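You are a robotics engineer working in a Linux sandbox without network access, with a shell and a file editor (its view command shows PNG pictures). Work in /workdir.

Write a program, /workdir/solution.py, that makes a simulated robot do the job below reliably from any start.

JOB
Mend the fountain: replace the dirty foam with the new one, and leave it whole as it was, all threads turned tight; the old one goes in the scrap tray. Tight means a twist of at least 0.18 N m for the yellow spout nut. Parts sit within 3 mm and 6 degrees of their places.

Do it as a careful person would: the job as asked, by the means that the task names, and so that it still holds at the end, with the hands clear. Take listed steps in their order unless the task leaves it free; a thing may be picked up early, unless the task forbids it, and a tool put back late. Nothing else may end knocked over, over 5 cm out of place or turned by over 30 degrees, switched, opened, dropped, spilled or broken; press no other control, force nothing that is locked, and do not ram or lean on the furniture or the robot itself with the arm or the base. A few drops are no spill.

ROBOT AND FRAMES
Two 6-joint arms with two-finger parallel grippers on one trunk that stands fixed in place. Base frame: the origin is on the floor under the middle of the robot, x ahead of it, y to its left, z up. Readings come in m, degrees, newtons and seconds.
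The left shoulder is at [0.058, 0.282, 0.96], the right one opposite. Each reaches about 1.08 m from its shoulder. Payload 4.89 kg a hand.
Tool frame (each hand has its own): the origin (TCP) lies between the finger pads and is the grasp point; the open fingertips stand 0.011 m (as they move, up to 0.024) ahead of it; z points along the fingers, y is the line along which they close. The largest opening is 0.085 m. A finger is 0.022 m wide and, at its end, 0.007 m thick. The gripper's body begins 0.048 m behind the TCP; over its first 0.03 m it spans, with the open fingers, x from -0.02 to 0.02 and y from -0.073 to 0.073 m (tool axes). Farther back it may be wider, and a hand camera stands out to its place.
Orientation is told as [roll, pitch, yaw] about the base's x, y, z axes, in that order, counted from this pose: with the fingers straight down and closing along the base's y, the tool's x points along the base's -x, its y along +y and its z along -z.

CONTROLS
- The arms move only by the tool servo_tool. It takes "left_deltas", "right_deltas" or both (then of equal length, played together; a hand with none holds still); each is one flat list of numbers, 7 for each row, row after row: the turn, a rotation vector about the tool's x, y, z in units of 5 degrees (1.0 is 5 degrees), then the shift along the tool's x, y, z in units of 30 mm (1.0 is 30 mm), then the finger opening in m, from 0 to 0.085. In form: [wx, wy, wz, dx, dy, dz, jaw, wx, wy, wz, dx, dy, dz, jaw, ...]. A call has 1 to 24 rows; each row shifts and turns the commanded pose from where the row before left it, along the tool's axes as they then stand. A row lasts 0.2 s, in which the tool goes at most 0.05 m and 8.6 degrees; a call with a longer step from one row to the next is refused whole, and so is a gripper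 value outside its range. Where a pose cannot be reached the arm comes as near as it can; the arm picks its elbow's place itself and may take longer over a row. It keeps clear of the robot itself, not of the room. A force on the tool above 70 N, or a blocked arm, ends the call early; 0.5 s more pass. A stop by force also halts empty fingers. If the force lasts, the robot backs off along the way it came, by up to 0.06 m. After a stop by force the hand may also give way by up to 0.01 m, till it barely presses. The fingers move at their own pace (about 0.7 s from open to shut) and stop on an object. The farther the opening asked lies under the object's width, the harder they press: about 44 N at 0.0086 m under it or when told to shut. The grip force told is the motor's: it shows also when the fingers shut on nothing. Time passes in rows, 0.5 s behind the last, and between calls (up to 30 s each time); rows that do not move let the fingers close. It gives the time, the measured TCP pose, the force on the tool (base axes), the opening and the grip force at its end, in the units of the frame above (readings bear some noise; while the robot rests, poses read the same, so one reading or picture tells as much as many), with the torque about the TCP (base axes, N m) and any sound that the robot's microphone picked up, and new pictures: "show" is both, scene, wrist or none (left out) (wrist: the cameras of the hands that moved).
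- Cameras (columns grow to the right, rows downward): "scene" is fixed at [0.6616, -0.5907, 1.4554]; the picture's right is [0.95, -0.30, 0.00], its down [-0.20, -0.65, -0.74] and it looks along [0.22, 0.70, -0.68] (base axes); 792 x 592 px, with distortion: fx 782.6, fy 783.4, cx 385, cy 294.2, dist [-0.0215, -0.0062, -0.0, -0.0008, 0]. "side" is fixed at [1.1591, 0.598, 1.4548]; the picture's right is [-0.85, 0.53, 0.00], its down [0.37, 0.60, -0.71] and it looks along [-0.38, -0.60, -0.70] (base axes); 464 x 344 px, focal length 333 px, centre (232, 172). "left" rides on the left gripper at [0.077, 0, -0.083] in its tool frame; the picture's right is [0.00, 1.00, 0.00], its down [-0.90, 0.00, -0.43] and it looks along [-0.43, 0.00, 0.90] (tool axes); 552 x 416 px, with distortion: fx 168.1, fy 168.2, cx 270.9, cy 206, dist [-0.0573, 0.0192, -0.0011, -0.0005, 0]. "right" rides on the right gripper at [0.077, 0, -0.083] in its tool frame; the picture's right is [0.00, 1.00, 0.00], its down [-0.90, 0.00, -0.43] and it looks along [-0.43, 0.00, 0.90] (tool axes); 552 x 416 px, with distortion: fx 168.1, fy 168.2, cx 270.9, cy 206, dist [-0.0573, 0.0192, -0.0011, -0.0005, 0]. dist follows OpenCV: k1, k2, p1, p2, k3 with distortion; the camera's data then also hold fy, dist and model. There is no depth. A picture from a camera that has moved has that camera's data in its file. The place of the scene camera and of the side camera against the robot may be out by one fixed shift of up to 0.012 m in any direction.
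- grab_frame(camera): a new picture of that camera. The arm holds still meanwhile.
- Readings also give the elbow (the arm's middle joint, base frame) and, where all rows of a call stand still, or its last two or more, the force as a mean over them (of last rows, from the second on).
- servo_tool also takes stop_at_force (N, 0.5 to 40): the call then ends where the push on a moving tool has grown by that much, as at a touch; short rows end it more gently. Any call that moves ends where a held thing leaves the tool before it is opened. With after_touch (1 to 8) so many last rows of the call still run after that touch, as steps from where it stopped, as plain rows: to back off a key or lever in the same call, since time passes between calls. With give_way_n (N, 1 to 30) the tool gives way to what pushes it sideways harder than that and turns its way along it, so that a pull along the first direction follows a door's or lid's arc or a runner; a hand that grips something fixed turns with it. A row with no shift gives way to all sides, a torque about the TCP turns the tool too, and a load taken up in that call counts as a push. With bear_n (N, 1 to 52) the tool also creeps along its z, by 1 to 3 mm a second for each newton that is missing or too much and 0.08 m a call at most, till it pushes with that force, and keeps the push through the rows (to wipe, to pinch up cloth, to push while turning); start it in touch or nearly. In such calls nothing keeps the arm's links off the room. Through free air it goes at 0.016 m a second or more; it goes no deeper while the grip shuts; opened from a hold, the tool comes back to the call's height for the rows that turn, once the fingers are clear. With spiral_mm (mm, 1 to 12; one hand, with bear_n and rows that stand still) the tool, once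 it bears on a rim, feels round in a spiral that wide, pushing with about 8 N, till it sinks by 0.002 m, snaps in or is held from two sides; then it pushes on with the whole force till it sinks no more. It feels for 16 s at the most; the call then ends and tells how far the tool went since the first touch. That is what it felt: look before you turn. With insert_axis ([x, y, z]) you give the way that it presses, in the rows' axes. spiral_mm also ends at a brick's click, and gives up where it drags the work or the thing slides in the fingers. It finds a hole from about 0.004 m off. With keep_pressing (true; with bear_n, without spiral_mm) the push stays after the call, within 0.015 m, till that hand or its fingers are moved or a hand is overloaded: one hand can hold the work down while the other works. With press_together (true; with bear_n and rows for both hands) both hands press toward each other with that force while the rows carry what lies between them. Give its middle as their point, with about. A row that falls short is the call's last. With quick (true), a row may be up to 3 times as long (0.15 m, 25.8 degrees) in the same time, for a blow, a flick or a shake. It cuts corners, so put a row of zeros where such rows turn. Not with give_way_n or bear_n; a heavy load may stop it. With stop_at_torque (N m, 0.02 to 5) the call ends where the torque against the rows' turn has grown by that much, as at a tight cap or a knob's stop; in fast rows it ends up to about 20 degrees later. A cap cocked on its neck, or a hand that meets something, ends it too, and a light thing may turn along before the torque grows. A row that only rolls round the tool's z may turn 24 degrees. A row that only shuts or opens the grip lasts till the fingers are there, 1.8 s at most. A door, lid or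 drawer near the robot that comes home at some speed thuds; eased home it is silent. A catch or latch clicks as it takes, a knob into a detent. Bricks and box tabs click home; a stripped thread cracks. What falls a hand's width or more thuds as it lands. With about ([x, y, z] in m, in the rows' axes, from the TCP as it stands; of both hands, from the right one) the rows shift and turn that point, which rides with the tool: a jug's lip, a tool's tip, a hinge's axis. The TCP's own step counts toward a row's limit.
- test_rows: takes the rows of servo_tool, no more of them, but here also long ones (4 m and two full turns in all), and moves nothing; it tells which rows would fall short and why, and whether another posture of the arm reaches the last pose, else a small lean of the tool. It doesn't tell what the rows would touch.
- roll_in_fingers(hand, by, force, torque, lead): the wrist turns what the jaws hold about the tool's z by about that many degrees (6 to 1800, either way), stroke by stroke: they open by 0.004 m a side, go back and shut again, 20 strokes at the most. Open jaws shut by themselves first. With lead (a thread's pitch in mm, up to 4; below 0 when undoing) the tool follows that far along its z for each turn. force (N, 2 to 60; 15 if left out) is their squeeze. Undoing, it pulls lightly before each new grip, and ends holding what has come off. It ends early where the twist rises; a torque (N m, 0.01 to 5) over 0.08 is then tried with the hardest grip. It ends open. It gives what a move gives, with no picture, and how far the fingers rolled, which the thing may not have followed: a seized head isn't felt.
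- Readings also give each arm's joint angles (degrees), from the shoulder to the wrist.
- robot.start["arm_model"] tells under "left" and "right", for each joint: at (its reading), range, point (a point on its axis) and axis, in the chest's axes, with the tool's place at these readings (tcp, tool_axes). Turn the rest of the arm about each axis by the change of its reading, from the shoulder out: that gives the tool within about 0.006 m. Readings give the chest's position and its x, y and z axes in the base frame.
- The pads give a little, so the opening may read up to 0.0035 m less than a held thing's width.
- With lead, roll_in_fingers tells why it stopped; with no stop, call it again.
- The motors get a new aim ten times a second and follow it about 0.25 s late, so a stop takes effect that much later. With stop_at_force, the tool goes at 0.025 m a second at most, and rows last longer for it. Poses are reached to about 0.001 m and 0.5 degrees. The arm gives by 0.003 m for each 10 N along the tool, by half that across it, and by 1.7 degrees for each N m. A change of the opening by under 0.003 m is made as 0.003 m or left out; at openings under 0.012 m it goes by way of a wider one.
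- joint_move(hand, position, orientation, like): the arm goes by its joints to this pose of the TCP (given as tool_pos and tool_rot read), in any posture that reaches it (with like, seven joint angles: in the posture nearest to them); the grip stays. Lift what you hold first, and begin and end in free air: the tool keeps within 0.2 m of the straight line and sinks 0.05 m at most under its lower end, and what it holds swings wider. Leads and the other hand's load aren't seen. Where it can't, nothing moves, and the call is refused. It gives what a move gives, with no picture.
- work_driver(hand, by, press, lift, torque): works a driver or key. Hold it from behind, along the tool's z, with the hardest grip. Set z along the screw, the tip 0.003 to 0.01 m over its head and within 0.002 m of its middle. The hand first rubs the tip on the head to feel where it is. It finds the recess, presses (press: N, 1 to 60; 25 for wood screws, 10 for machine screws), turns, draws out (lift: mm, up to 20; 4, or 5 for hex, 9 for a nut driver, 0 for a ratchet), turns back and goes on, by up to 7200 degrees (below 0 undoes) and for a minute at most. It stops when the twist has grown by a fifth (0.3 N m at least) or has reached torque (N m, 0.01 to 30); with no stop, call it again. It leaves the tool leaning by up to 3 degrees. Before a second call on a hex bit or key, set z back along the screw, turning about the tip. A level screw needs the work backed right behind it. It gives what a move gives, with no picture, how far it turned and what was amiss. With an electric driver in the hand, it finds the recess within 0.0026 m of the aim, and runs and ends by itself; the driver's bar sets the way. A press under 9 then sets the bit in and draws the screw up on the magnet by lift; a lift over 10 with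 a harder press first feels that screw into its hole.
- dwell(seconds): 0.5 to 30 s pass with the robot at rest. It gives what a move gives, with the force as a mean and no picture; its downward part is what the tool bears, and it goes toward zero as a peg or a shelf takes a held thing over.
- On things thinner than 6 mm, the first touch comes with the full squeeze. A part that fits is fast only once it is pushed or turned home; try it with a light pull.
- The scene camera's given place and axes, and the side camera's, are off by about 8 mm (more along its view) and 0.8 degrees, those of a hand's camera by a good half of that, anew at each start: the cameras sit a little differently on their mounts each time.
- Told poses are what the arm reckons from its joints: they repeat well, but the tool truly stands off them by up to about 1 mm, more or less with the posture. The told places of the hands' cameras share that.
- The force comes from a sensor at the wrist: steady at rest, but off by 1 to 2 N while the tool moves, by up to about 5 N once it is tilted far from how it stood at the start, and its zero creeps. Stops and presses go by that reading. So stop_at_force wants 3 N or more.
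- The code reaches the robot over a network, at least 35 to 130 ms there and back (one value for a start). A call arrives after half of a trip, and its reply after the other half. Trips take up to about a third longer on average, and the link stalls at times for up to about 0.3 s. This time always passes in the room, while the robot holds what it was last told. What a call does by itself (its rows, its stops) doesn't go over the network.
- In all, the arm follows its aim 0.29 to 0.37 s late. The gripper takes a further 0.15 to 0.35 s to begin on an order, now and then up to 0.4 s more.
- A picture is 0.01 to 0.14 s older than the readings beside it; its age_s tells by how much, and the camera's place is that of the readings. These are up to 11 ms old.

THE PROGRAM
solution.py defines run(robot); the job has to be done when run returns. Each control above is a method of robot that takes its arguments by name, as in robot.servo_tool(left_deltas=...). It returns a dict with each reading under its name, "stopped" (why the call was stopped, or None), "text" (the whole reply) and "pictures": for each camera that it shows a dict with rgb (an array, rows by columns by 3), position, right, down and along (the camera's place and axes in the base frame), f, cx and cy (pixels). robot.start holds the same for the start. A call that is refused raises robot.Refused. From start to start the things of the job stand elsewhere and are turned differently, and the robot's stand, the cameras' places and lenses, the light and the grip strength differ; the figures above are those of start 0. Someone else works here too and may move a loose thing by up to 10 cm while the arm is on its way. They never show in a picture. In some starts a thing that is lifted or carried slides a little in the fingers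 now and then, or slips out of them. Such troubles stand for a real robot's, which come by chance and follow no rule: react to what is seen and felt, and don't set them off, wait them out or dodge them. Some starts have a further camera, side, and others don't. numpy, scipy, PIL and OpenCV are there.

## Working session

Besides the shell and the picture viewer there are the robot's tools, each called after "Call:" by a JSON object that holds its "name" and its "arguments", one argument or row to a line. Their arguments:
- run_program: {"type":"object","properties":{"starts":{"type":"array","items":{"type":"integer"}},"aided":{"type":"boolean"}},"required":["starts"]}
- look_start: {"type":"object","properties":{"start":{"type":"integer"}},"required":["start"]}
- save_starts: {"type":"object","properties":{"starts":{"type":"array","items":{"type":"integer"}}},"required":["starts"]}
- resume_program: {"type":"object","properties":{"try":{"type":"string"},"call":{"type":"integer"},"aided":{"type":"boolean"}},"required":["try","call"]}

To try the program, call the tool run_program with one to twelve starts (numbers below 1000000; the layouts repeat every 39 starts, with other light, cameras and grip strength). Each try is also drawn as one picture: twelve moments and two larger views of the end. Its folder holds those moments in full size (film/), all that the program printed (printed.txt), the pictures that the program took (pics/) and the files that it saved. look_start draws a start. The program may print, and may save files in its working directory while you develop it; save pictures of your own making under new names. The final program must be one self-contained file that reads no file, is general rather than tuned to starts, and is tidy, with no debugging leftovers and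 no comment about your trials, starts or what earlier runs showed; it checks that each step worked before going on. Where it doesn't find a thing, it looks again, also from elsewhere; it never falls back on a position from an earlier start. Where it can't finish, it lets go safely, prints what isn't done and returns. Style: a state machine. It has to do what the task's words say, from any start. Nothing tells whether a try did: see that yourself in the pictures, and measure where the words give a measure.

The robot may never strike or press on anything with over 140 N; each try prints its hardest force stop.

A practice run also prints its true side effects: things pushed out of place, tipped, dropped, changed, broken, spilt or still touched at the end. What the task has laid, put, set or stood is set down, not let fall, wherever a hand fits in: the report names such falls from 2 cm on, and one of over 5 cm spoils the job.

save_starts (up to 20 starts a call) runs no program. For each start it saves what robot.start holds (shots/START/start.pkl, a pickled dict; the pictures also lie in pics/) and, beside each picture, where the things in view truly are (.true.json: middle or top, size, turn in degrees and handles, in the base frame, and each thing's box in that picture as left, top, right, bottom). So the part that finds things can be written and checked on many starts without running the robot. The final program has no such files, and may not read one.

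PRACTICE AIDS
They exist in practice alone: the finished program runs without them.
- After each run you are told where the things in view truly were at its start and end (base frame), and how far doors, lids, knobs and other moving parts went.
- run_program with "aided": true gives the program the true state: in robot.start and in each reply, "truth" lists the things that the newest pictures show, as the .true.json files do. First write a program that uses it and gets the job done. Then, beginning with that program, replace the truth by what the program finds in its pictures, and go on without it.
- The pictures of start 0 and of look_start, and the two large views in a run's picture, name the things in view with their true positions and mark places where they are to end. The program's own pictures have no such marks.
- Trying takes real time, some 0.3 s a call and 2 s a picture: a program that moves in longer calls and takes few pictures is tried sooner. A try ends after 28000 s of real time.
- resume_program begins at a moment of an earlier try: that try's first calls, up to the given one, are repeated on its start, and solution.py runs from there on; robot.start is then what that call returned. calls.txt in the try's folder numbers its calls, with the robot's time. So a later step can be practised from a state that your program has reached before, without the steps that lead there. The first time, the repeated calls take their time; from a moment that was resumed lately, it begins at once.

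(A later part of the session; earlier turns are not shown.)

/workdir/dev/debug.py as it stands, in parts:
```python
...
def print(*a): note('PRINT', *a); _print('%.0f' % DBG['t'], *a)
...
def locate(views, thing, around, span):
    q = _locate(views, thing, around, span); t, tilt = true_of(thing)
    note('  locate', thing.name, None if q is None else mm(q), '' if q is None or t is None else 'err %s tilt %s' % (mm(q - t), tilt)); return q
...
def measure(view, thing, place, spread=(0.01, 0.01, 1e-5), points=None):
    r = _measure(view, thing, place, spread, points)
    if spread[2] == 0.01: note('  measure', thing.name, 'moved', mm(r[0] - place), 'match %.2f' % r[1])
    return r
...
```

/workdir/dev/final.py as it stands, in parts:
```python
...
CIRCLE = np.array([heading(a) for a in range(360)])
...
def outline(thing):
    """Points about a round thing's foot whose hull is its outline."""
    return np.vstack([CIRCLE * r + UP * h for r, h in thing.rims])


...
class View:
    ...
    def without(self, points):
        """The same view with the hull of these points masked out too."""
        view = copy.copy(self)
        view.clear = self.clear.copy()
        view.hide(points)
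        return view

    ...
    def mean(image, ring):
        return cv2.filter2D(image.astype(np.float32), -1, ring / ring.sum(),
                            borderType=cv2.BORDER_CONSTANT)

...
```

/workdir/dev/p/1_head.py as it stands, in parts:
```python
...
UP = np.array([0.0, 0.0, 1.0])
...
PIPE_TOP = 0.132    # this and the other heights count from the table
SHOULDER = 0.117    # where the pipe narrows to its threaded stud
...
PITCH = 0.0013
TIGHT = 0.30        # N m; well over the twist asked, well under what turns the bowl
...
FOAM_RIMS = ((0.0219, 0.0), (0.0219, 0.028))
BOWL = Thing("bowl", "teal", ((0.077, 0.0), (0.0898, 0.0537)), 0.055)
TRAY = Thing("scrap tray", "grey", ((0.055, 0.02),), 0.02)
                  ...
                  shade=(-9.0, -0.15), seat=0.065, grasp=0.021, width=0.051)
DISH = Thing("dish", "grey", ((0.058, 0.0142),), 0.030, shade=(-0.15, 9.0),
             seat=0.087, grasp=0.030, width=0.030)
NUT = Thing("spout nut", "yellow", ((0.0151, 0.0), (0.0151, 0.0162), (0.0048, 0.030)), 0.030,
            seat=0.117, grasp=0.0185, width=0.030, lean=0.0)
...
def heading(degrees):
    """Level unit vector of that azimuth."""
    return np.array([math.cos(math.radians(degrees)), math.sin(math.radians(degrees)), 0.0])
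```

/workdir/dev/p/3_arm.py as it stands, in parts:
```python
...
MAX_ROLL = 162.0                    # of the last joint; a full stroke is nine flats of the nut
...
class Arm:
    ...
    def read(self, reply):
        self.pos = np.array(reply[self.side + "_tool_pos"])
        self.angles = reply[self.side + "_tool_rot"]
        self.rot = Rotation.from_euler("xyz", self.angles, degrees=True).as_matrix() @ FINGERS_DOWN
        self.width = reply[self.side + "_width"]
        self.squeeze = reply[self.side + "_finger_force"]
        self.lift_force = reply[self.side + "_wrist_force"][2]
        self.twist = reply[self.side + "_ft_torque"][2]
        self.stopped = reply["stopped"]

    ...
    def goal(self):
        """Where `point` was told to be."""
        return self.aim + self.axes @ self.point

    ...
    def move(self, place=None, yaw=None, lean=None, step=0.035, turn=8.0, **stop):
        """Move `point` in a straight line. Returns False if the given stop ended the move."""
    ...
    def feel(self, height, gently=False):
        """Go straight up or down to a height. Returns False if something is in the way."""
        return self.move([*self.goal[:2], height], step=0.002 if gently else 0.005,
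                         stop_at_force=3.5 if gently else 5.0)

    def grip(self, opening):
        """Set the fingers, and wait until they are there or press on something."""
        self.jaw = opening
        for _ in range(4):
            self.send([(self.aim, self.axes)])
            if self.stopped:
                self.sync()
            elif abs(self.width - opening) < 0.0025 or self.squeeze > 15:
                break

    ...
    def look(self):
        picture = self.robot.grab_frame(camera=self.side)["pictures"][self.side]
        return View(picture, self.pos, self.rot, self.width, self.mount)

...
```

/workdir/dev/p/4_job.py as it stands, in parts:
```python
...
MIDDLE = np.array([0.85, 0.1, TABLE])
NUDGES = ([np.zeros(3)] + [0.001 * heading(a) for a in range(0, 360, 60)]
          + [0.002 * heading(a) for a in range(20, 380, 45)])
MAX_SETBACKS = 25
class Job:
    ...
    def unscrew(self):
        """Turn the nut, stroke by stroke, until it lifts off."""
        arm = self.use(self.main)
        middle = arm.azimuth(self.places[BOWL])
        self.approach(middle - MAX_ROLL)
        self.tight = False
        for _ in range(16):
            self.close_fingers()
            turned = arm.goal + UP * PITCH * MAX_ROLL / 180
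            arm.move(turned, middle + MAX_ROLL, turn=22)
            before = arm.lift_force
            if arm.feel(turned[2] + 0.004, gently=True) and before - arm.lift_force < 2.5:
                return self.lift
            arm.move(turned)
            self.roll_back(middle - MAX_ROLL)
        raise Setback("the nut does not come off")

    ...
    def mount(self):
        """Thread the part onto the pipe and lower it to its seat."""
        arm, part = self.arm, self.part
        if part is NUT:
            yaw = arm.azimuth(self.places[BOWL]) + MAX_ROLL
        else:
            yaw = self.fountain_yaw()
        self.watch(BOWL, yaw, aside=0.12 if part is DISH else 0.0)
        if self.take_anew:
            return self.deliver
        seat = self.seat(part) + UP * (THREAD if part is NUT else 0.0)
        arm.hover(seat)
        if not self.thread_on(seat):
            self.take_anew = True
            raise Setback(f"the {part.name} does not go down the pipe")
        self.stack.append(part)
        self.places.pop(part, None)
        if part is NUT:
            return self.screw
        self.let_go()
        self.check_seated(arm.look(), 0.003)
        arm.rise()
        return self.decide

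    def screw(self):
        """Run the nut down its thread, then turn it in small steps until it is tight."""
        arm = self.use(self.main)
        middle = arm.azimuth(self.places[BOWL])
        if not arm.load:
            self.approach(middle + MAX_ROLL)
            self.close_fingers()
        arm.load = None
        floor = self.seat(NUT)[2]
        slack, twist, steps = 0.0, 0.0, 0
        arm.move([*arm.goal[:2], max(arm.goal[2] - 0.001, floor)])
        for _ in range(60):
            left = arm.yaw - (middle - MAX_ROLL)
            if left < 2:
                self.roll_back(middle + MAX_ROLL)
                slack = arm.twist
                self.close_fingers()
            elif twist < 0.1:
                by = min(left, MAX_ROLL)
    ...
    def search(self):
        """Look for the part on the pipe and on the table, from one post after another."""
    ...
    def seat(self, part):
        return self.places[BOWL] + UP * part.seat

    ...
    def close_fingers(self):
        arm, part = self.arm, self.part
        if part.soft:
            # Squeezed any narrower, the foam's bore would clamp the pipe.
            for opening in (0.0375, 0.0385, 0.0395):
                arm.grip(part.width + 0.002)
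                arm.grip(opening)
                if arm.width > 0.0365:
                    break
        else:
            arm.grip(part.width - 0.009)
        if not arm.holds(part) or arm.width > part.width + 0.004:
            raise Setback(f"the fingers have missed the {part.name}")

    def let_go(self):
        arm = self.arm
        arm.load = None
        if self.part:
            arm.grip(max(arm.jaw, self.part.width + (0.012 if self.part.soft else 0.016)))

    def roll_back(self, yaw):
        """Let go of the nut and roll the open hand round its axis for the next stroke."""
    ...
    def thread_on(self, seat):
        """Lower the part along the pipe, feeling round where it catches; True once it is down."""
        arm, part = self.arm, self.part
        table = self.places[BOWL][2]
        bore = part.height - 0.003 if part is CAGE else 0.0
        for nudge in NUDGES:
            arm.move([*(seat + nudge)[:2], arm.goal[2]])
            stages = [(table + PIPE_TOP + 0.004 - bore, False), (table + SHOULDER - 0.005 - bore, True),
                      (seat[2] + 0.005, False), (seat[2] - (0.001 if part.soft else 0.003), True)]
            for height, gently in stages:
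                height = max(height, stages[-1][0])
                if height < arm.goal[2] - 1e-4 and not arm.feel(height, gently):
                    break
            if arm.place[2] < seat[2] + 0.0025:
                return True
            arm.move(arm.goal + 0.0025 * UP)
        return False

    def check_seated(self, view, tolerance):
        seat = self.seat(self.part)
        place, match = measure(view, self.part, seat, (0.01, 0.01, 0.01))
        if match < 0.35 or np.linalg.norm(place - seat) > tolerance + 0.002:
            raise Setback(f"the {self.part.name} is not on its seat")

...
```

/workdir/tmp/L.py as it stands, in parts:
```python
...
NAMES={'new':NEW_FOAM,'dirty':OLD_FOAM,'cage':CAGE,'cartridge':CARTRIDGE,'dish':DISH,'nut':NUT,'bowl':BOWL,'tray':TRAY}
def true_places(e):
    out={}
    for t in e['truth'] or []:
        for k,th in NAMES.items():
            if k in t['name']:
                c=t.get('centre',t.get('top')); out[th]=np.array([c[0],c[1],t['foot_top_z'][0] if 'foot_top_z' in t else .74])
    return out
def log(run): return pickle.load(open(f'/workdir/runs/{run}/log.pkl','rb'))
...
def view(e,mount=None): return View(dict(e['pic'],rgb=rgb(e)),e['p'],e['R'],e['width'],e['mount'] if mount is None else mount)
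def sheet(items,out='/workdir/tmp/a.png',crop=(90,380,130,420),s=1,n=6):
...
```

View /workdir/runs/016_start16/film.png

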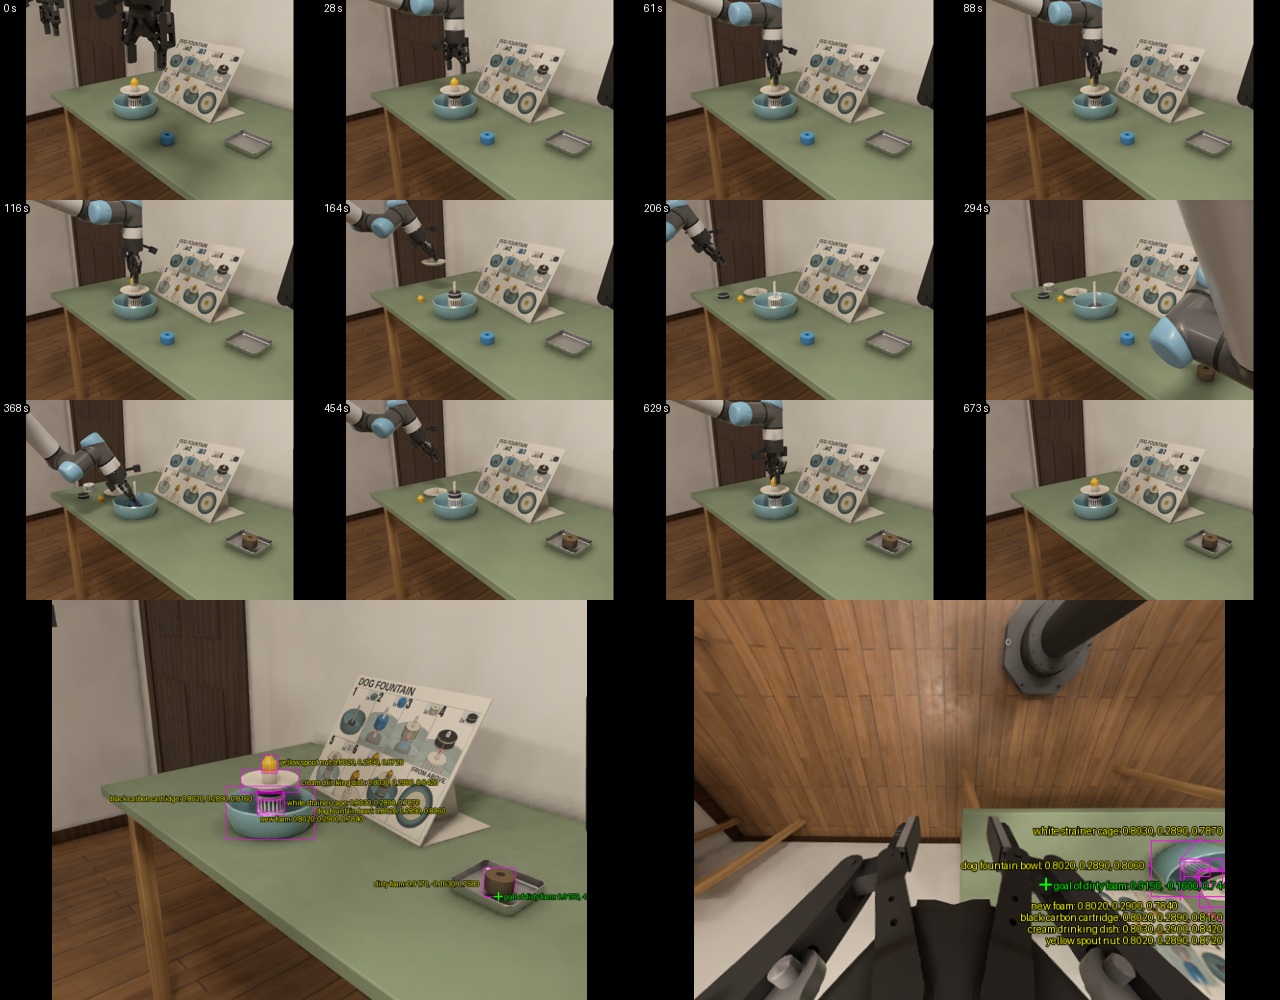

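```bash
cd /workdir && cat > tmp/stat.py <<'EOF'
import sys,re,glob,numpy as np
for d in sorted(glob.glob('/workdir/runs/%s_start*'%sys.argv[1]),key=lambda s:int(s.split('start')[1])):
    L=open(d+'/trace.txt').read().splitlines(); out=[]; st=''; n=0; F=0; base=None
    for l in L+['0 #0 STATE end x']:
        if 'STATE' in l:
            if st.startswith('mount') and n>1: out.append('%s stops%d'%(st,n))
            st=' '.join(l.split()[3:6]); n=0
        if 'stopped' in l: n+=1
        if 'sound' in l.lower() or 'heard' in l.lower(): out.append('SOUND '+l[:7]+l[-50:])
        m=re.search(r'hold (.*) slide (\[.*?\]) (?:err (\[.*?\]) tilt (\S+))?',l)
        if m:
            s=np.array(eval(m[2])); e=np.array(eval(m[3] or '[0,0,0]'))
            if np.linalg.norm(s)>3 or np.hypot(*e[:2])>1.6 or abs(e[2])>3 or (m[4] and m[4]!='None' and int(m[4])>2): out.append('%s %s %s s%s e%s t%s'%(l.split('#')[0].strip(),st,'',m[2],m[3],m[4]))
        m=re.search(r'measure (.*) moved (\[.*?\]) match (\S+)',l)
        if m and float(m[3])<.65: out.append('%s %s match %s %s'%(l.split('#')[0].strip(),st,m[3],m[2]))
    print(d.split('start')[1],'; '.join(out))
EOF
python tmp/stat.py 016
```

```text
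1 381.6 mount cartridge left  s[-0.2, 0.4, -0.1] e[-0.2, -0.1, 3.9] t4; mount dish left stops4
2 295.2 lift dirty foam  s[-0.6, 0.2, -0.4] e[-0.1, -1.6, 0.7] t0; 365.2 mount new foam match 0.58 [-0.7, 0.1, 0.6]; mount new foam stops5; mount cartridge left stops4; mount dish left stops3
5 303.1 mount new foam match 0.60 [0.1, 0.4, 1.9]; mount dish left stops4
6 289.8 lift dirty foam  s[-0.4, -0.1, -0.2] e[1.7, 1.2, 1.4] t0; 292.8 scrap dirty foam  s[-0.5, 0.1, -0.3] e[2.3, 1.4, 1.4] t0; 295.9 scrap dirty foam  s[-0.1, 0.1, -0.1] e[2.6, 1.6, 1.1] t0; mount dish left stops5
7 293.1 lift dirty foam  s[0.6, -1.1, 0.4] e[0.9, 2.3, 1.2] t0; 295.9 scrap dirty foam  s[0.7, -0.7, 0.4] e[1.4, 2.5, 1.2] t0; 298.9 scrap dirty foam  s[0.1, -1.4, 0.1] e[0.3, 2.6, 1.3] t0; 353.7 mount new foam match 0.49 [-0.7, 0.5, 0.6]; mount dish left stops4
8 263.9 lift dirty foam  s[-0.2, 0.5, -0.1] e[-1.0, -1.5, -0.2] t0; 303.2 lift dirty foam  s[0.3, -2.4, 0.2] e[-1.2, 1.7, -0.1] t0; 306.0 scrap dirty foam  s[0.2, -2.4, 0.2] e[-1.6, 1.5, 0.4] t0; 309.4 scrap dirty foam  s[0.4, -2.5, 0.2] e[-1.0, 1.4, 0.1] t1; 364.9 mount new foam match 0.58 [-0.2, 0.3, 2.7]; 384.4 lift cage left  s[0.8, 0.5, 0.5] e[0.0, -1.8, -0.3] t0; 422.6 lift cartridge left  s[0.5, 0.3, 0.3] e[-0.4, -1.6, -0.2] t0
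10 297.2 lift dirty foam  s[-0.3, 1.0, -0.2] e[2.0, -1.6, 0.1] t0; 300.0 scrap dirty foam  s[-0.1, 1.5, -0.1] e[1.5, -1.7, 0.2] t0; 302.1 scrap dirty foam  s[-0.2, 1.6, -0.1] e[1.6, -1.3, 0.1] t0; 352.8 mount new foam match 0.53 [-0.3, 0.0, 0.2]; mount cage left stops4; mount dish left stops4
12 312.1 lift dirty foam  s[0.9, -2.1, 0.6] e[1.0, 3.2, 1.2] t0; 315.2 scrap dirty foam  s[0.8, -2.7, 0.5] e[0.7, 4.0, 1.0] t0; 318.6 scrap dirty foam  s[1.0, -2.5, 0.6] e[1.0, 3.8, 1.6] t0; mount dish left stops4
13 mount dish left stops4
14 295.8 lift dirty foam  s[0.5, 1.8, 0.3] e[2.8, -0.2, 0.8] t1; 298.8 scrap dirty foam  s[0.4, 1.7, 0.2] e[3.1, -0.4, 0.2] t0; 302.2 scrap dirty foam  s[-0.1, 1.8, -0.1] e[2.2, -0.9, 0.6] t1; mount dish left stops5
15 315.9 lift dirty foam  s[0.0, 1.4, 0.0] e[-0.4, -1.9, 1.2] t0; 319.9 scrap dirty foam  s[0.1, 1.4, 0.1] e[-1.0, -2.2, 1.7] t0; 323.3 scrap dirty foam  s[0.4, 1.9, 0.3] e[-0.5, -1.9, 1.2] t0; mount new foam stops2
16 164.5 park dish left  s[-1.2, 0.1, -0.7] e[-1.3, 1.0, 1.9] t0; 232.7 park cage left  s[-2.0, 0.3, -1.2] e[-0.7, 0.5, 2.0] t3; 304.7 lift dirty foam  s[0.2, -2.0, 0.1] e[-1.3, 1.9, 0.7] t0; 307.5 scrap dirty foam  s[0.1, -2.1, 0.1] e[-1.9, 1.5, 1.0] t1; 310.8 scrap dirty foam  s[0.3, -2.0, 0.2] e[-0.9, 1.6, 1.5] t1; 346.2 lift new foam  s[1.2, -0.4, 0.7] e[1.5, 1.0, 0.7] t0; 368.9 mount new foam match 0.61 [-0.1, 1.3, 2.5]; 389.7 lift cage left  s[-2.2, 0.3, -1.4] e[-1.2, 1.0, 1.7] t3; 394.3 mount cage left  s[-1.9, 0.1, -1.2] e[0.0, 0.6, 2.5] t3; mount dish left stops9; 536.0 mount spout nut  s[-2.2, -0.2, -0.0] e[-1.2, 1.4, -2.9] t0
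```

```bash
cd /workdir && g(){ awk -v k="STATE mount $2" '/STATE/{p=index($0,k)} p' runs/016_start$1/trace.txt | sed -E 's/ +/ /g; s/stopped in row//; s/\(left hand\): the//' | cut -c1-130; echo; }; g 16 dish; g 13 dish; g 2 new; g 10 cage
```

```text
 465.1 #266 STATE mount dish left
 467.8 #267 . l at [692.4, 340.3, 893.6] yaw 155.6 F [-0.3, 1.1, -2.0] Tz -0.03 w 0.0309 33.4 
 469.1 #268 . l at [693.5, 339.4, 894.2] yaw 155.1 F [-0.2, 0.8, -1.7] Tz -0.02 w 0.0309 33.7 
 469.1 #269 look 50
 469.1 #269 measure dish moved [0.6, -0.3, -0.7] match 0.80
 469.1 #269 hold dish slide [0.2, -0.1, 0.1] err [-0.2, 1.3, 0.2] tilt 0
 469.1 #269 locate bowl [802.7, 290.3, 740.6] err [0.7, 1.3, 0.6] tilt 0
 471.1 #270 . l at [802.9, 289.5, 893.5] yaw 154.8 F [-0.8, 1.2, -1.7] Tz -0.03 w 0.0304 32.5 
 472.4 #271 . l at [802.8, 290.9, 894.3] yaw 155.6 F [-1.0, 1.0, -2.1] Tz 0.0 w 0.0304 33.0 
 473.5 #272 . l at [802.8, 290.8, 894.2] yaw 155.6 F [-0.6, 0.5, -2.0] Tz 0.0 w 0.0304 32.8 
 475.1 #273 . l at [802.8, 290.6, 877.1] yaw 155.6 F [-0.3, 0.6, -1.6] Tz 0.0 w 0.0304 33.1 
 476.5 #274 . l at [802.9, 290.3, 872.9] yaw 155.6 F [-0.3, 0.9, -1.7] Tz -0.02 w 0.0304 32.8  4  force on the tool changed 
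 477.6 #275 . l at [803.1, 290.4, 876.0] yaw 155.6 F [-0.4, 1.0, -2.3] Tz -0.05 w 0.0304 32.9 
 478.8 #276 . l at [803.2, 290.4, 875.5] yaw 155.6 F [-0.3, 1.0, -2.0] Tz -0.03 w 0.0304 32.4 
 480.1 #277 . l at [802.8, 290.6, 872.4] yaw 155.7 F [-1.8, 0.8, -2.8] Tz -0.02 w 0.0304 32.7  4  force on the tool changed 
 481.2 #278 . l at [803.3, 290.5, 875.6] yaw 155.6 F [-0.2, 0.8, -2.3] Tz -0.04 w 0.0304 33.3 
 482.4 #279 . l at [803.5, 291.5, 875.9] yaw 155.6 F [-0.6, 1.1, -2.1] Tz -0.03 w 0.0304 32.2 
 483.7 #280 . l at [803.5, 291.1, 873.6] yaw 155.6 F [-0.3, 1.4, -2.1] Tz -0.06 w 0.0304 33.3  4  force on the tool changed 
 484.9 #281 . l at [803.5, 291.2, 875.8] yaw 155.6 F [-0.7, 0.8, -2.4] Tz 0.0 w 0.0304 33.1 
 486.0 #282 . l at [801.6, 291.4, 875.5] yaw 155.6 F [-0.8, 0.7, -2.3] Tz -0.02 w 0.0304 32.6 
 489.1 #283 . l at [802.2, 290.8, 852.9] yaw 155.7 F [-1.1, 0.3, -1.8] Tz 0.0 w 0.0304 32.8 
 490.9 #284 . l at [801.7, 291.1, 832.5] yaw 155.6 F [0.3, 0.3, -1.4] Tz -0.06 w 0.0304 32.7 
 492.3 #285 . l at [801.9, 291.1, 830.3] yaw 155.6 F [-0.2, 1.4, 0.8] Tz -0.04 w 0.0304 32.8  4  force on the tool changed 
 493.4 #286 . l at [802.0, 291.2, 833.3] yaw 155.6 F [-0.2, 0.8, -2.3] Tz -0.04 w 0.0304 32.8 
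 494.6 #287 . l at [801.7, 290.2, 832.6] yaw 155.6 F [-0.5, 0.8, -2.1] Tz -0.02 w 0.0304 32.4 
 495.5 #288 . l at [801.7, 290.3, 832.6] yaw 155.6 F [-0.4, 0.7, -2.1] Tz -0.01 w 0.0304 33.4 
 496.8 #289 . l at [801.6, 290.1, 830.5] yaw 155.6 F [-0.4, 1.0, 0.4] Tz -0.04 w 0.0304 33.0  4  force on the tool changed 
 497.9 #290 . l at [801.6, 290.3, 833.2] yaw 155.6 F [-0.3, 0.8, -2.2] Tz -0.02 w 0.0304 32.7 
 499.1 #291 . l at [802.0, 290.1, 832.8] yaw 155.6 F [-2.2, 2.4, -2.2] Tz -0.01 w 0.0304 32.6 
 500.0 #292 . l at [802.0, 290.1, 832.8] yaw 155.6 F [-2.3, 2.5, -2.3] Tz 0.0 w 0.0304 32.2 
 501.4 #293 . l at [802.1, 289.7, 830.6] yaw 155.6 F [-0.9, 1.4, -0.5] Tz -0.02 w 0.0304 33.0  4  force on the tool changed 
 502.5 #294 . l at [802.1, 289.8, 832.6] yaw 155.6 F [-2.8, 2.5, -3.5] Tz 0.0 w 0.0304 32.3 
 503.7 #295 . l at [802.1, 289.8, 832.7] yaw 155.6 F [-2.8, 2.5, -3.3] Tz -0.01 w 0.0304 32.6 
 504.6 #296 . l at [802.2, 289.8, 832.6] yaw 155.6 F [-3.2, 2.8, -1.6] Tz -0.02 w 0.0304 32.9 
 505.9 #297 . l at [802.4, 289.9, 830.4] yaw 155.6 F [-3.2, 2.6, -0.4] Tz 0.01 w 0.0304 33.2  4  force on the tool changed 
 507.1 #298 . l at [802.3, 290.0, 832.2] yaw 155.6 F [-3.3, 3.2, -2.9] Tz 0.0 w 0.0304 32.6 
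 508.2 #299 . l at [802.4, 290.2, 832.3] yaw 155.7 F [-6.9, -0.4, -1.7] Tz -0.01 w 0.0304 33.3 
 509.1 #300 . l at [802.4, 290.3, 832.3] yaw 155.7 F [-6.8, -0.4, -2.1] Tz 0.0 w 0.0304 32.6 
 510.5 #301 . l at [802.6, 290.4, 830.3] yaw 155.6 F [-4.5, 0.4, -0.3] Tz -0.01 w 0.0304 32.9  4  force on the tool changed 
 511.6 #302 . l at [803.2, 290.3, 830.9] yaw 155.5 F [-6.7, 0.7, -3.4] Tz -0.02 w 0.0304 32.5 
 512.8 #303 . l at [803.2, 290.5, 831.2] yaw 155.5 F [-4.1, -1.2, -3.3] Tz -0.06 w 0.0304 33.1 
 513.7 #304 . l at [803.2, 290.5, 831.3] yaw 155.5 F [-4.2, -1.2, -3.2] Tz -0.05 w 0.0304 32.9 
 515.0 #305 . l at [803.1, 290.4, 830.1] yaw 155.4 F [-2.5, -0.4, -0.4] Tz -0.04 w 0.0304 32.7  4  force on the tool changed 
 516.4 #306 . l at [804.6, 292.2, 830.2] yaw 155.1 F [0.1, 0.7, -0.7] Tz -0.01 w 0.046 0.1 
 516.4 #307 look 51
 516.4 #307 measure dish moved [0.7, 0.5, -0.5] match 1.00
 518.2 #308 . l at [804.4, 292.4, 894.2] yaw 155.1 F [-0.6, 1.2, -0.8] Tz -0.05 w 0.046 0.0 

 397.8 #236 STATE mount dish left
 400.2 #237 . l at [706.6, 295.3, 893.2] yaw 151.0 F [-0.4, -0.8, -0.4] Tz 0.06 w 0.0312 33.2 
 401.5 #238 . l at [706.6, 295.4, 894.1] yaw 151.3 F [-0.5, -1.3, -0.6] Tz 0.09 w 0.0312 33.5 
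 401.5 #239 look 45
 401.5 #239 measure dish moved [0.1, -0.4, -0.4] match 0.85
 401.5 #239 hold dish slide [-0.5, 0.0, -0.3] err [0.6, 0.1, 1.1] tilt 0
 401.5 #239 locate bowl [812.3, 237.9, 741.3] err [0.3, -0.1, 1.3] tilt 0
 403.4 #240 . l at [812.6, 238.3, 893.5] yaw 151.7 F [-1.0, -0.9, -0.4] Tz 0.09 w 0.0312 32.9 
 404.6 #241 . l at [812.3, 237.9, 894.3] yaw 151.3 F [-0.6, -1.2, -0.7] Tz 0.09 w 0.0312 32.9 
 405.7 #242 . l at [812.3, 237.9, 894.2] yaw 151.3 F [-0.6, -1.3, -0.5] Tz 0.09 w 0.0312 33.4 
 407.1 #243 . l at [812.8, 237.6, 878.0] yaw 151.2 F [-0.8, -1.2, -0.3] Tz 0.1 w 0.0312 33.8 
 410.4 #244 . l at [812.5, 237.7, 856.6] yaw 151.3 F [-0.7, -1.1, -0.8] Tz 0.09 w 0.0312 33.6  13  force on the tool changed
 411.5 #245 . l at [812.9, 237.5, 859.5] yaw 151.2 F [-0.7, -1.0, -1.2] Tz 0.07 w 0.0312 33.4 
 412.6 #246 . l at [813.2, 237.6, 858.8] yaw 151.3 F [-2.4, -2.4, -0.9] Tz 0.09 w 0.0312 33.4 
 413.8 #247 . l at [813.3, 237.7, 857.4] yaw 151.3 F [-1.0, -1.3, -0.9] Tz 0.09 w 0.0308 33.3  3  force on the tool changed 
 414.8 #248 . l at [813.3, 237.6, 859.8] yaw 151.3 F [-1.0, -1.3, -0.8] Tz 0.08 w 0.0308 33.0 
 415.9 #249 . l at [813.0, 238.5, 859.3] yaw 151.3 F [-0.9, -1.6, -0.8] Tz 0.1 w 0.0308 32.8 
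 417.4 #250 . l at [812.3, 238.2, 855.7] yaw 151.3 F [-1.0, -0.9, -0.8] Tz 0.07 w 0.0308 33.2  4  force on the tool changed 
 418.4 #251 . l at [812.9, 238.6, 858.9] yaw 151.3 F [-1.8, -1.9, -1.0] Tz 0.07 w 0.0308 33.2 
 419.5 #252 . l at [812.0, 239.3, 858.4] yaw 151.3 F [-0.7, -1.2, -0.7] Tz 0.09 w 0.0308 33.2 
 420.8 #253 . l at [811.8, 238.6, 854.3] yaw 151.3 F [-0.9, -2.8, -1.0] Tz 0.11 w 0.0308 33.3 
 422.4 #254 . l at [812.0, 238.2, 833.7] yaw 151.3 F [-1.4, -2.2, 0.0] Tz 0.13 w 0.0308 33.0 
 424.3 #255 . l at [811.8, 238.6, 828.0] yaw 151.2 F [-0.8, -1.9, 1.8] Tz 0.13 w 0.0308 33.5  5  force on the tool changed 
 425.6 #256 . l at [811.8, 238.6, 827.9] yaw 151.2 F [-0.8, -1.6, 1.3] Tz 0.14 w 0.0464 0.0 
 425.6 #257 look 46
 425.6 #257 measure dish moved [-0.5, 0.8, -1.0] match 1.00
 427.4 #258 . l at [811.4, 238.3, 894.2] yaw 151.2 F [-0.2, -1.1, 0.7] Tz 0.06 w 0.0464 0.0 

 333.7 #188 STATE mount new foam left
 336.0 #189 . l at [853.5, 163.0, 893.8] yaw 146.2 F [0.6, -1.7, 0.3] Tz 0.08 w 0.0375 1.3 
 337.2 #190 . l at [854.1, 164.0, 893.7] yaw 146.7 F [0.3, -1.4, 0.0] Tz 0.08 w 0.0375 1.1 
 337.2 #191 look 35
 337.2 #191 measure new foam moved [-0.2, -0.5, -0.3] match 0.83
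 337.2 #191 hold new foam slide [-0.2, 0.2, -0.2] err [-0.0, -0.5, -0.3] tilt 0
 337.2 #191 locate bowl [853.6, 164.1, 740.5] err [0.6, 0.1, 0.5] tilt 0
 338.6 #192 . l at [853.2, 164.3, 893.8] yaw 146.7 F [0.8, -1.9, -0.2] Tz 0.08 w 0.0375 0.9 
 339.6 #193 . l at [853.2, 164.2, 893.8] yaw 146.7 F [0.3, -2.1, -0.2] Tz 0.11 w 0.0375 1.4 
 341.1 #194 . l at [853.5, 164.5, 876.2] yaw 146.7 F [0.4, -1.5, 0.5] Tz 0.08 w 0.0375 1.3 
 344.4 #195 . l at [853.1, 164.3, 852.0] yaw 146.7 F [-0.4, -2.5, 0.1] Tz 0.08 w 0.0372 1.4 
 345.4 #196 . l at [853.3, 164.2, 840.2] yaw 146.7 F [0.7, -1.5, 0.3] Tz 0.05 w 0.0375 1.7  3  held thing left the tool; 
 346.5 #197 . l at [853.4, 164.4, 842.7] yaw 146.7 F [0.9, -1.7, -0.2] Tz 0.07 w 0.0375 1.4 
 347.6 #198 . l at [854.0, 163.9, 842.6] yaw 146.7 F [-0.6, -3.3, -0.5] Tz 0.05 w 0.0372 1.5 
 349.1 #199 . l at [853.8, 163.8, 829.9] yaw 146.7 F [0.4, -2.2, -0.8] Tz 0.04 w 0.0372 1.0  5  force on the tool changed 
 350.2 #200 . l at [853.9, 164.0, 833.0] yaw 146.7 F [0.1, -2.2, -0.6] Tz 0.06 w 0.0372 0.4 
 351.3 #201 . l at [853.7, 164.5, 833.0] yaw 146.7 F [-0.3, -4.0, -0.5] Tz 0.08 w 0.0372 1.2 
 353.1 #202 . l at [853.2, 164.7, 814.1] yaw 146.7 F [-0.8, -4.2, 0.7] Tz 0.04 w 0.0375 1.7  6  force on the tool changed 
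 354.2 #203 . l at [853.2, 165.5, 815.4] yaw 146.7 F [-0.8, -3.3, -1.1] Tz 0.03 w 0.0372 1.6 
 355.3 #204 . l at [852.4, 165.0, 816.5] yaw 146.7 F [0.2, -2.4, -0.7] Tz 0.03 w 0.0372 0.6 
 357.8 #205 . l at [852.4, 164.9, 775.6] yaw 146.7 F [0.8, -1.1, 0.3] Tz 0.03 w 0.0375 1.2 
 359.2 #206 . l at [852.5, 165.0, 773.1] yaw 146.7 F [1.4, -1.7, 0.2] Tz 0.05 w 0.0375 1.6  4  force on the tool changed 
 360.3 #207 . l at [852.4, 165.2, 775.1] yaw 146.7 F [0.9, -1.9, -0.3] Tz 0.09 w 0.0375 1.4 
 361.4 #208 . l at [852.0, 164.3, 776.3] yaw 146.7 F [1.0, -1.5, -0.3] Tz 0.08 w 0.0381 2.0 
 362.2 #209 . l at [852.0, 164.4, 776.2] yaw 146.7 F [1.0, -1.5, 0.1] Tz 0.07 w 0.0372 1.5 
 363.9 #210 . l at [851.7, 164.4, 770.7] yaw 146.7 F [0.9, -1.6, 0.1] Tz 0.06 w 0.0375 1.3  4  force on the tool changed 
 365.2 #211 . l at [851.6, 164.4, 770.7] yaw 146.7 F [0.6, -1.6, -0.2] Tz 0.06 w 0.0564 0.1 
 365.2 #212 look 36
 365.2 #212 measure new foam moved [-0.7, 0.1, 0.6] match 0.58
 367.7 #213 . l at [851.7, 164.3, 894.4] yaw 146.7 F [0.9, -1.7, -0.7] Tz 0.05 w 0.0564 0.0 

 371.0 #213 STATE mount cage left
 373.9 #214 . l at [786.5, 175.4, 893.4] yaw 146.2 F [1.4, 0.8, -1.3] Tz -0.1 w 0.0554 26.9 
 375.2 #215 . l at [786.4, 174.1, 893.7] yaw 146.2 F [0.8, 0.5, -1.0] Tz -0.06 w 0.0554 26.8 
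 375.2 #216 look 41
 375.2 #216 measure cage moved [-0.0, -0.0, -0.0] match 1.00
 375.2 #216 hold cage slide [0.5, 0.2, 0.3] err [0.4, 0.1, 0.7] tilt 0
 375.2 #216 locate bowl [786.7, 174.6, 740.3] err [0.7, -0.4, 0.3] tilt 0
 376.5 #217 . l at [786.4, 174.1, 893.8] yaw 146.2 F [1.0, 0.7, -1.5] Tz -0.08 w 0.0554 26.4 
 377.8 #218 . l at [787.3, 174.5, 893.7] yaw 146.4 F [0.4, 0.7, -1.4] Tz -0.06 w 0.0554 26.6 
 378.9 #219 . l at [787.4, 174.6, 893.8] yaw 146.4 F [0.4, 0.7, -0.9] Tz -0.06 w 0.0554 26.4 
 381.6 #220 . l at [786.6, 175.0, 844.3] yaw 146.4 F [1.6, 0.1, -1.4] Tz -0.06 w 0.0554 26.5 
 384.8 #221 . l at [787.0, 174.9, 824.7] yaw 146.4 F [0.6, 0.2, -1.7] Tz -0.03 w 0.0554 26.5  13  force on the tool changed
 385.9 #222 . l at [787.0, 175.0, 827.6] yaw 146.4 F [0.7, 0.2, -1.4] Tz -0.03 w 0.0554 25.7 
 387.0 #223 . l at [787.4, 175.2, 827.9] yaw 146.4 F [-0.6, 0.0, -1.6] Tz -0.07 w 0.0554 26.6 
 388.4 #224 . l at [787.2, 175.3, 825.4] yaw 146.4 F [0.3, 0.0, -1.3] Tz -0.04 w 0.0554 26.9  4  force on the tool changed 
 389.6 #225 . l at [787.5, 175.4, 828.2] yaw 146.4 F [1.2, 0.3, -1.3] Tz -0.09 w 0.0554 26.7 
 390.7 #226 . l at [786.9, 175.9, 827.9] yaw 146.4 F [0.0, -0.2, -1.3] Tz -0.02 w 0.0554 26.6 
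 392.1 #227 . l at [786.5, 175.3, 824.7] yaw 146.4 F [-0.5, -0.2, -1.3] Tz -0.06 w 0.0554 26.5  4  force on the tool changed 
 393.2 #228 . l at [787.5, 175.5, 827.9] yaw 146.4 F [0.2, -0.1, -1.3] Tz -0.05 w 0.0554 26.6 
 394.3 #229 . l at [786.4, 175.5, 827.8] yaw 146.4 F [1.0, 0.2, -1.4] Tz -0.05 w 0.0554 26.6 
 395.9 #230 . l at [786.2, 175.7, 821.0] yaw 146.4 F [1.2, 0.1, -1.1] Tz -0.07 w 0.0554 26.3 
 398.4 #231 . l at [786.2, 175.8, 775.4] yaw 146.4 F [1.1, 0.3, -0.8] Tz -0.05 w 0.0554 26.6 
 400.1 #232 . l at [786.4, 175.7, 770.4] yaw 146.5 F [1.3, 0.5, -0.2] Tz -0.07 w 0.0554 26.4  5  force on the tool changed 
 401.5 #233 . l at [786.4, 175.7, 770.4] yaw 146.5 F [1.1, 0.6, -1.0] Tz -0.06 w 0.0716 0.0 
 401.5 #234 look 42
 401.5 #234 measure cage moved [-0.2, 0.9, 0.3] match 0.85
 403.9 #235 . l at [786.5, 175.5, 894.2] yaw 146.5 F [1.0, 0.3, -1.6] Tz -0.09 w 0.0716 0.0 
```

```bash
cd /workdir/tmp && cat > bias.py <<'EOF'
from L import *
import L as M
from collections import defaultdict
R=defaultdict(list)
for d in sorted(glob.glob('/workdir/runs/01[26]_start*')):
    for e in log(d.split('/')[-1]):
        if not e['load'] or 'mount' not in e['tag']: continue
        T=true_places(e); part=[t for t in NAMES.values() if t.name==e['load']][0]
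        if part not in T or BOWL not in T: continue
        v=view(e); h=np.array([*(-e['R'][:2,0]),0]); h/=np.linalg.norm(h); a=np.cross(UP,h)
        pts=outline(part)
        if part.soft:
            across=e['R'][:,1]; pts-=np.outer(pts@across,across)*(1-e['width']/part.width)
        p,m=measure(v,part,[*e['place'][:2],T[part][2]],points=pts)
        b=locate([v.without(p+pts)],BOWL,T[BOWL],.02)
        if b is None: continue
        ep,eb=(p-T[part])*1000,(b-T[BOWL])*1000
        R[part.name].append([ep@h,ep@a,eb@h,eb@a,(ep-eb)@h,(ep-eb)@a])
for k,v in R.items(): print(k,len(v),np.mean(v,0),np.std(v,0))
EOF
python bias.py
```

```text
new foam 19 [-0.29 -0.13 -0.33 -0.16  0.04  0.03] [0.33 0.42 0.37 0.45 0.46 0.43]
cage 18 [ 0.02  0.03 -0.19 -0.23  0.22  0.26] [0.4  0.52 0.39 0.49 0.38 0.47]
cartridge 18 [ 0.08  0.08 -0.2   0.01  0.28  0.07] [0.46 0.6  0.38 0.49 0.62 0.33]
dish 18 [ 0.18  0.07 -0.52 -0.04  0.7   0.11] [0.52 0.5  0.56 0.6  0.55 0.44]
spout nut 36 [ 0.29 -0.01  0.2   0.01  0.09 -0.03] [0.49 0.44 0.42 0.46 0.54 0.36]
```

```bash
cd /workdir/tmp && cat > bias2.py <<'EOF'
from L import *
from collections import defaultdict
D=[]
for d in sorted(glob.glob('/workdir/runs/01[26]_start*')):
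    for e in log(d.split('/')[-1]):
        if not e['load'] or 'mount' not in e['tag']: continue
        T=true_places(e); part=[t for t in NAMES.values() if t.name==e['load']][0]
        if part not in T or BOWL not in T: continue
        v=view(e); h=np.array([*(-e['R'][:2,0]),0]); h/=np.linalg.norm(h)
        D.append((part.name,v.without(T[part]+outline(part)),T[BOWL],h,v,T[part],e['places']['bowl'][2]))
for r,z,rf in [(.0898,.0537,.077),(.0901,.0537,.077),(.0898,.0545,.077),(.0895,.055,.077),(.0898,.055,.077),(.0898,.0537,.0762),(.0898,.0537,.0778)]:
    R=defaultdict(list); pts=np.vstack([CIRCLE*rf,CIRCLE*r+UP*z])
    for n,v,t,h,_,_,tz in D:
        p,m=measure(v,BOWL,t,points=pts); R[n].append((p-t)@h*1000)
    print(r,z,rf,{k[:4]:(round(np.mean(x),2),round(np.std(x),2)) for k,x in R.items()})
for r in (.0577,.058,.0583):
    x=[(measure(v,DISH,t,points=CIRCLE*r+UP*.0142)[0]-t)@h*1000 for n,_,_,h,v,t,_ in D if n=='dish']; print(r,np.mean(x),np.std(x))
print(np.mean([d[-1] for d in D]),np.std([d[-1] for d in D]))
EOF
python bias2.py
```

```text
0.0898 0.0537 0.077 {'new ': (np.float64(-0.32), np.float64(0.36)), 'cage': (np.float64(-0.2), np.float64(0.39)), 'cart': (np.float64(-0.2), np.float64(0.37)), 'dish': (np.float64(-0.54), np.float64(0.55)), 'spou': (np.float64(0.2), np.float64(0.42))}
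0.0901 0.0537 0.077 {'new ': (np.float64(-0.13), np.float64(0.39)), 'cage': (np.float64(-0.1), np.float64(0.4)), 'cart': (np.float64(-0.13), np.float64(0.34)), 'dish': (np.float64(-0.26), np.float64(0.57)), 'spou': (np.float64(0.55), np.float64(0.42))}
0.0898 0.0545 0.077 {'new ': (np.float64(-0.18), np.float64(0.38)), 'cage': (np.float64(-0.16), np.float64(0.39)), 'cart': (np.float64(-0.18), np.float64(0.34)), 'dish': (np.float64(0.08), np.float64(0.57)), 'spou': (np.float64(0.31), np.float64(0.43))}
0.0895 0.055 0.077 {'new ': (np.float64(-0.29), np.float64(0.35)), 'cage': (np.float64(-0.22), np.float64(0.38)), 'cart': (np.float64(-0.24), np.float64(0.35)), 'dish': (np.float64(0.18), np.float64(0.55)), 'spou': (np.float64(0.03), np.float64(0.43))}
0.0898 0.055 0.077 {'new ': (np.float64(-0.0), np.float64(0.44)), 'cage': (np.float64(-0.07), np.float64(0.4)), 'cart': (np.float64(-0.1), np.float64(0.38)), 'dish': (np.float64(0.47), np.float64(0.61)), 'spou': (np.float64(0.39), np.float64(0.43))}
0.0898 0.0537 0.0762 {'new ': (np.float64(-0.32), np.float64(0.36)), 'cage': (np.float64(-0.2), np.float64(0.39)), 'cart': (np.float64(-0.2), np.float64(0.37)), 'dish': (np.float64(-0.54), np.float64(0.55)), 'spou': (np.float64(0.2), np.float64(0.42))}
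0.0898 0.0537 0.0778 {'new ': (np.float64(-0.32), np.float64(0.36)), 'cage': (np.float64(-0.2), np.float64(0.39)), 'cart': (np.float64(-0.2), np.float64(0.37)), 'dish': (np.float64(-0.54), np.float64(0.55)), 'spou': (np.float64(0.2), np.float64(0.42))}
0.0577 -0.20976439610245995 0.5114788529927533
0.058 0.17628232611343753 0.5181257274942433
0.0583 0.5306544962882327 0.5183020774324364
0.7401304022365819 0.0004371090241124243
```

```bash
cd /workdir && cat > tmp/ed.py <<'EOF'
def sub(p, a, b):
    s=open(p).read(); assert s.count(a)==1, (p, a, s.count(a)); open(p,'w').write(s.replace(a,b))
def between(p, a, b, new):
    s=open(p).read(); assert s.count(a)==1, (p,a,s.count(a)); i=s.index(a); j=s.index(b,i); open(p,'w').write(s[:i]+new+s[j:])
A='/workdir/dev/p/3_arm.py'; J='/workdir/dev/p/4_job.py'; H='/workdir/dev/p/1_head.py'; V='/workdir/dev/p/2_vision.py'; D='/workdir/dev/debug.py'
EOF
cd tmp && python - <<'EOF'
from ed import *
sub(H,"(0.0898, 0.0537)","(0.0898, 0.0543)"); sub(H,"((0.058, 0.0142),)","((0.0579, 0.0142),)")
sub(A,'self.lift_force = reply[self.side + "_wrist_force"][2]','self.force = np.array(reply[self.side + "_wrist_force"])')
sub(A,'''    def grip(self, opening):''','''    def ease(self, free_force):
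        """Give way to a push from the side; `free_force` is what the wrist reads without one."""
        push = (self.force - free_force) * (1 - UP)
        if np.linalg.norm(push) > 1.0:
            self.move(self.goal + np.clip(0.0002 * push, -0.001, 0.001))

    def grip(self, opening):''')
sub(J,"before = arm.lift_force","before = arm.force[2]"); sub(J,"before - arm.lift_force < 2.5","before - arm.force[2] < 2.5")
sub(J,'''            # Squeezed any narrower, the foam's bore would clamp the pipe.
''','''            free_force = arm.force
            # Squeezed any narrower, the foam's bore would clamp the pipe.
''')
sub(J,'''                    break
        else:
            arm.grip(part.width - 0.009)
''','''                    break
            arm.ease(free_force)
        else:
            arm.grip(part.width - 0.009)
''')
between(J,'''        for nudge in NUDGES:
''','''    def check_seated''','''        shoulder = table + SHOULDER - 0.005 - bore
        end = seat[2] - (0.001 if part.soft else 0.003)
        stages = [(table + PIPE_TOP + 0.004 - bore, False), (shoulder, True),
                  (seat[2] + 0.006, False), (end, True)]
        free_force = arm.force
        for nudge in NUDGES:
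            for height, gently in stages:
                height = max(height, end)
                if height < arm.goal[2] - 1e-4 and not arm.feel(height, gently):
                    break
                if height == shoulder:
                    arm.ease(free_force)
            if arm.place[2] < seat[2] + 0.004:
                return True
            if arm.place[2] < shoulder + 0.001:
                arm.ease(free_force)
            else:
                arm.move(arm.goal + 0.0025 * UP)
                arm.move([*(seat + nudge)[:2], arm.goal[2]])
        return False

''')
sub(J,'''NUDGES = ([np.zeros(3)] + [0.001 * heading(a) for a in range(0, 360, 60)]
          + [0.002 * heading(a) for a in range(20, 380, 45)])''','''NUDGES = ([0.001 * heading(a) for a in (0, 120, 240, 60, 180, 300)]
          + [0.002 * heading(a) for a in range(20, 1100, 135)] + [np.zeros(3)])''')
between(J,'''        slack, twist, steps = 0.0, 0.0, 0
''','''        self.let_go()
        place, match = measure(arm.look(), NUT''','''        slack, twist, seated, tightened = 0.0, 0.0, False, 0.0
        arm.move([*arm.goal[:2], max(arm.goal[2] - 0.001, floor)])
        for _ in range(50):
            yaw, left = arm.yaw, arm.yaw - (middle - MAX_ROLL)
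            if left < 2:
                self.roll_back(middle + MAX_ROLL)
                slack = arm.twist
                self.close_fingers()
            elif seated:
                arm.move(yaw=yaw - min(left, 24), turn=1.5, stop_at_torque=TIGHT + 0.02 - twist)
                tightened += yaw - arm.yaw
            else:
                by = min(left, MAX_ROLL)
                lower = [*arm.goal[:2], max(arm.goal[2] - PITCH * by / 360, floor)]
                arm.move(lower, yaw - by, turn=9, stop_at_torque=0.13)
            twist = slack - arm.twist
            seated |= twist > 0.08
            if twist > TIGHT or tightened > 50:
                break
''')
sub(J,"then turn it in small steps until it is tight","then turn it slowly until it is tight")
EOF
cd .. && ./build.sh && cd tmp && python mock.py 0 3
```

```text
1130 solution.py
0 t535 299 D0.748 cpu1.4 l:spou(0.71 0.26) l:dish(0.76 0.36) l:cart(0.82 0.23) l:cage(0.91 0.30) l:dirt(0.76 -0.16) r:dirt(0.92 -0.16) The fountain is whole and tight, and the
3 t522 287 D0.791 cpu0.9 r:spou(0.73 -0.16) r:dish(0.73 -0.34) r:cart(0.71 0.09) r:cage(0.82 0.15) r:dirt(0.92 -0.26) The fountain is whole and tight, and the
```

```bash
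cd /workdir/tmp && python - <<'EOF'
from ed import *
sub(J,'''                arm.move(yaw=yaw - min(left, 24), turn=1.5, stop_at_torque=TIGHT + 0.02 - twist)
                tightened += yaw - arm.yaw
''','''                arm.move(yaw=yaw - min(left, 24), turn=1.5, stop_at_torque=TIGHT + 0.02 - twist)
''')
sub(J,'''            seated |= twist > 0.08
''','''            if twist > 0.15 and seated:
                tightened += yaw - arm.yaw
            seated = abs(twist) > 0.08 or (seated and left < 2)
''')
EOF
cd ..; awk '$1>518 && $1<552' runs/016_start16/trace.txt | sed -E 's/ +/ /g' | cut -c1-130; grep -h "measure spout nut" runs/016_start*/trace.txt | awk '{print $9}' | tr -d ']' | sort -n | tr '\n' ' '; cd tmp; python -c "
from L import *
E=[e for s in (16,1,8) for e in log('016_start%d'%s) if e['load']=='spout nut']; sheet(E,crop=(170,300,205,335),s=2.5,n=4)"
```

```text
 518.2 #308 . l at [804.4, 292.4, 894.2] yaw 155.1 F [-0.6, 1.2, -0.8] Tz -0.05 w 0.046 0.0 
 518.2 #308 STATE pick spout nut left
 520.6 #309 . l at [755.2, 494.3, 894.2] yaw 172.3 F [0.4, 0.5, 0.5] Tz 0.0 w 0.0521 0.0 
 521.8 #310 . l at [754.8, 494.3, 894.1] yaw 172.3 F [0.4, 0.3, 0.4] Tz 0.0 w 0.0521 0.1 
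 521.8 #311 look 52
 521.8 #311 locate spout nut [754.9, 494.8, 740.6] err [0.9, 0.8, 0.6] tilt 0
 523.8 #312 . l at [754.5, 494.5, 785.1] yaw 172.3 F [0.7, 0.2, 0.8] Tz 0.02 w 0.0521 0.0 
 523.8 #313 look 53
 523.8 #313 locate spout nut [755.0, 494.6, 740.6] err [1.0, 0.6, 0.6] tilt 0
 525.2 #314 . l at [754.6, 494.4, 780.2] yaw 172.3 F [0.2, 0.5, 0.8] Tz 0.01 w 0.0521 0.0 
 526.4 #315 . l at [754.6, 494.4, 780.3] yaw 172.3 F [-0.2, 0.8, 0.7] Tz 0.01 w 0.0521 0.0 
 528.9 #316 . l at [754.8, 494.8, 740.7] yaw 172.3 F [0.4, 0.2, 0.8] Tz 0.01 w 0.0521 0.1 
 531.1 #317 . l at [754.8, 494.7, 740.6] yaw 172.3 F [0.5, 0.1, 0.6] Tz 0.01 w 0.0296 36.3 
 531.1 #317 STATE lift spout nut left
 533.7 #318 . l at [754.5, 494.7, 894.0] yaw 172.3 F [0.3, 0.0, 0.2] Tz 0.0 w 0.0296 36.4 
 533.7 #319 look 54
 533.7 #319 measure spout nut moved [-1.0, 0.1, -2.6] match 0.98
 533.7 #319 hold spout nut slide [0.3, 0.1, 0.0] err [0.8, 0.5, -0.0] tilt 0
 533.7 #319 STATE mount spout nut left
 536.0 #320 . l at [803.1, 290.4, 894.1] yaw 162.3 F [-0.1, 0.8, 0.1] Tz 0.0 w 0.0296 36.8 
 536.0 #321 look 55
 536.0 #321 measure spout nut moved [-0.7, 0.4, 3.5] match 1.00
 536.0 #321 hold spout nut slide [-2.2, -0.2, -0.0] err [-1.2, 1.4, -2.9] tilt 0
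 536.0 #321 locate bowl [802.5, 290.0, 740.6] err [0.5, 1.0, 0.6] tilt 0
 537.3 #322 . l at [802.7, 290.0, 894.1] yaw 162.3 F [-0.1, 0.0, 0.2] Tz 0.0 w 0.0296 36.2 
 538.4 #323 . l at [802.7, 290.2, 894.2] yaw 162.3 F [0.2, 0.3, 0.3] Tz 0.0 w 0.0296 36.5 
 540.0 #324 . l at [802.8, 290.2, 877.3] yaw 162.3 F [0.1, 0.5, 0.7] Tz 0.01 w 0.0296 36.2 
 542.2 #325 . l at [802.6, 290.2, 867.8] yaw 162.3 F [-0.4, 0.7, 1.0] Tz 0.0 w 0.0296 36.1 stopped in row 8 (left hand): the force
 542.2 #325 STATE screw spout nut left
 543.3 #326 . l at [802.5, 290.2, 867.7] yaw 162.3 F [-0.3, 0.7, 2.9] Tz -0.01 w 0.0296 36.7 
 548.2 #327 . l at [803.3, 290.4, 867.7] yaw 0.3 F [3.5, 0.5, 2.3] Tz 0.0 w 0.0296 35.9 
-3.2 -3.0 -2.8 -2.6 -2.6 -2.1 -2.0 -1.9 -1.2 -1.1 -1.0 -1.0 -0.8 -0.8 -0.8 -0.7 -0.7 -0.6 -0.5 -0.5 -0.5 -0.5 -0.4 -0.3 -0.2 -0.2 -0.1 -0.1 -0.1 -0.0 -0.0 0.0 0.0 0.1 0.1 0.1 0.2 0.2 0.2 0.2 0.5 0.6 0.7 0.7 0.8 0.8 0.8 0.9 0.9 1.1 1.1 1.1 1.1 1.2 1.2 1.3 1.4 1.6 1.7 3.5 
```

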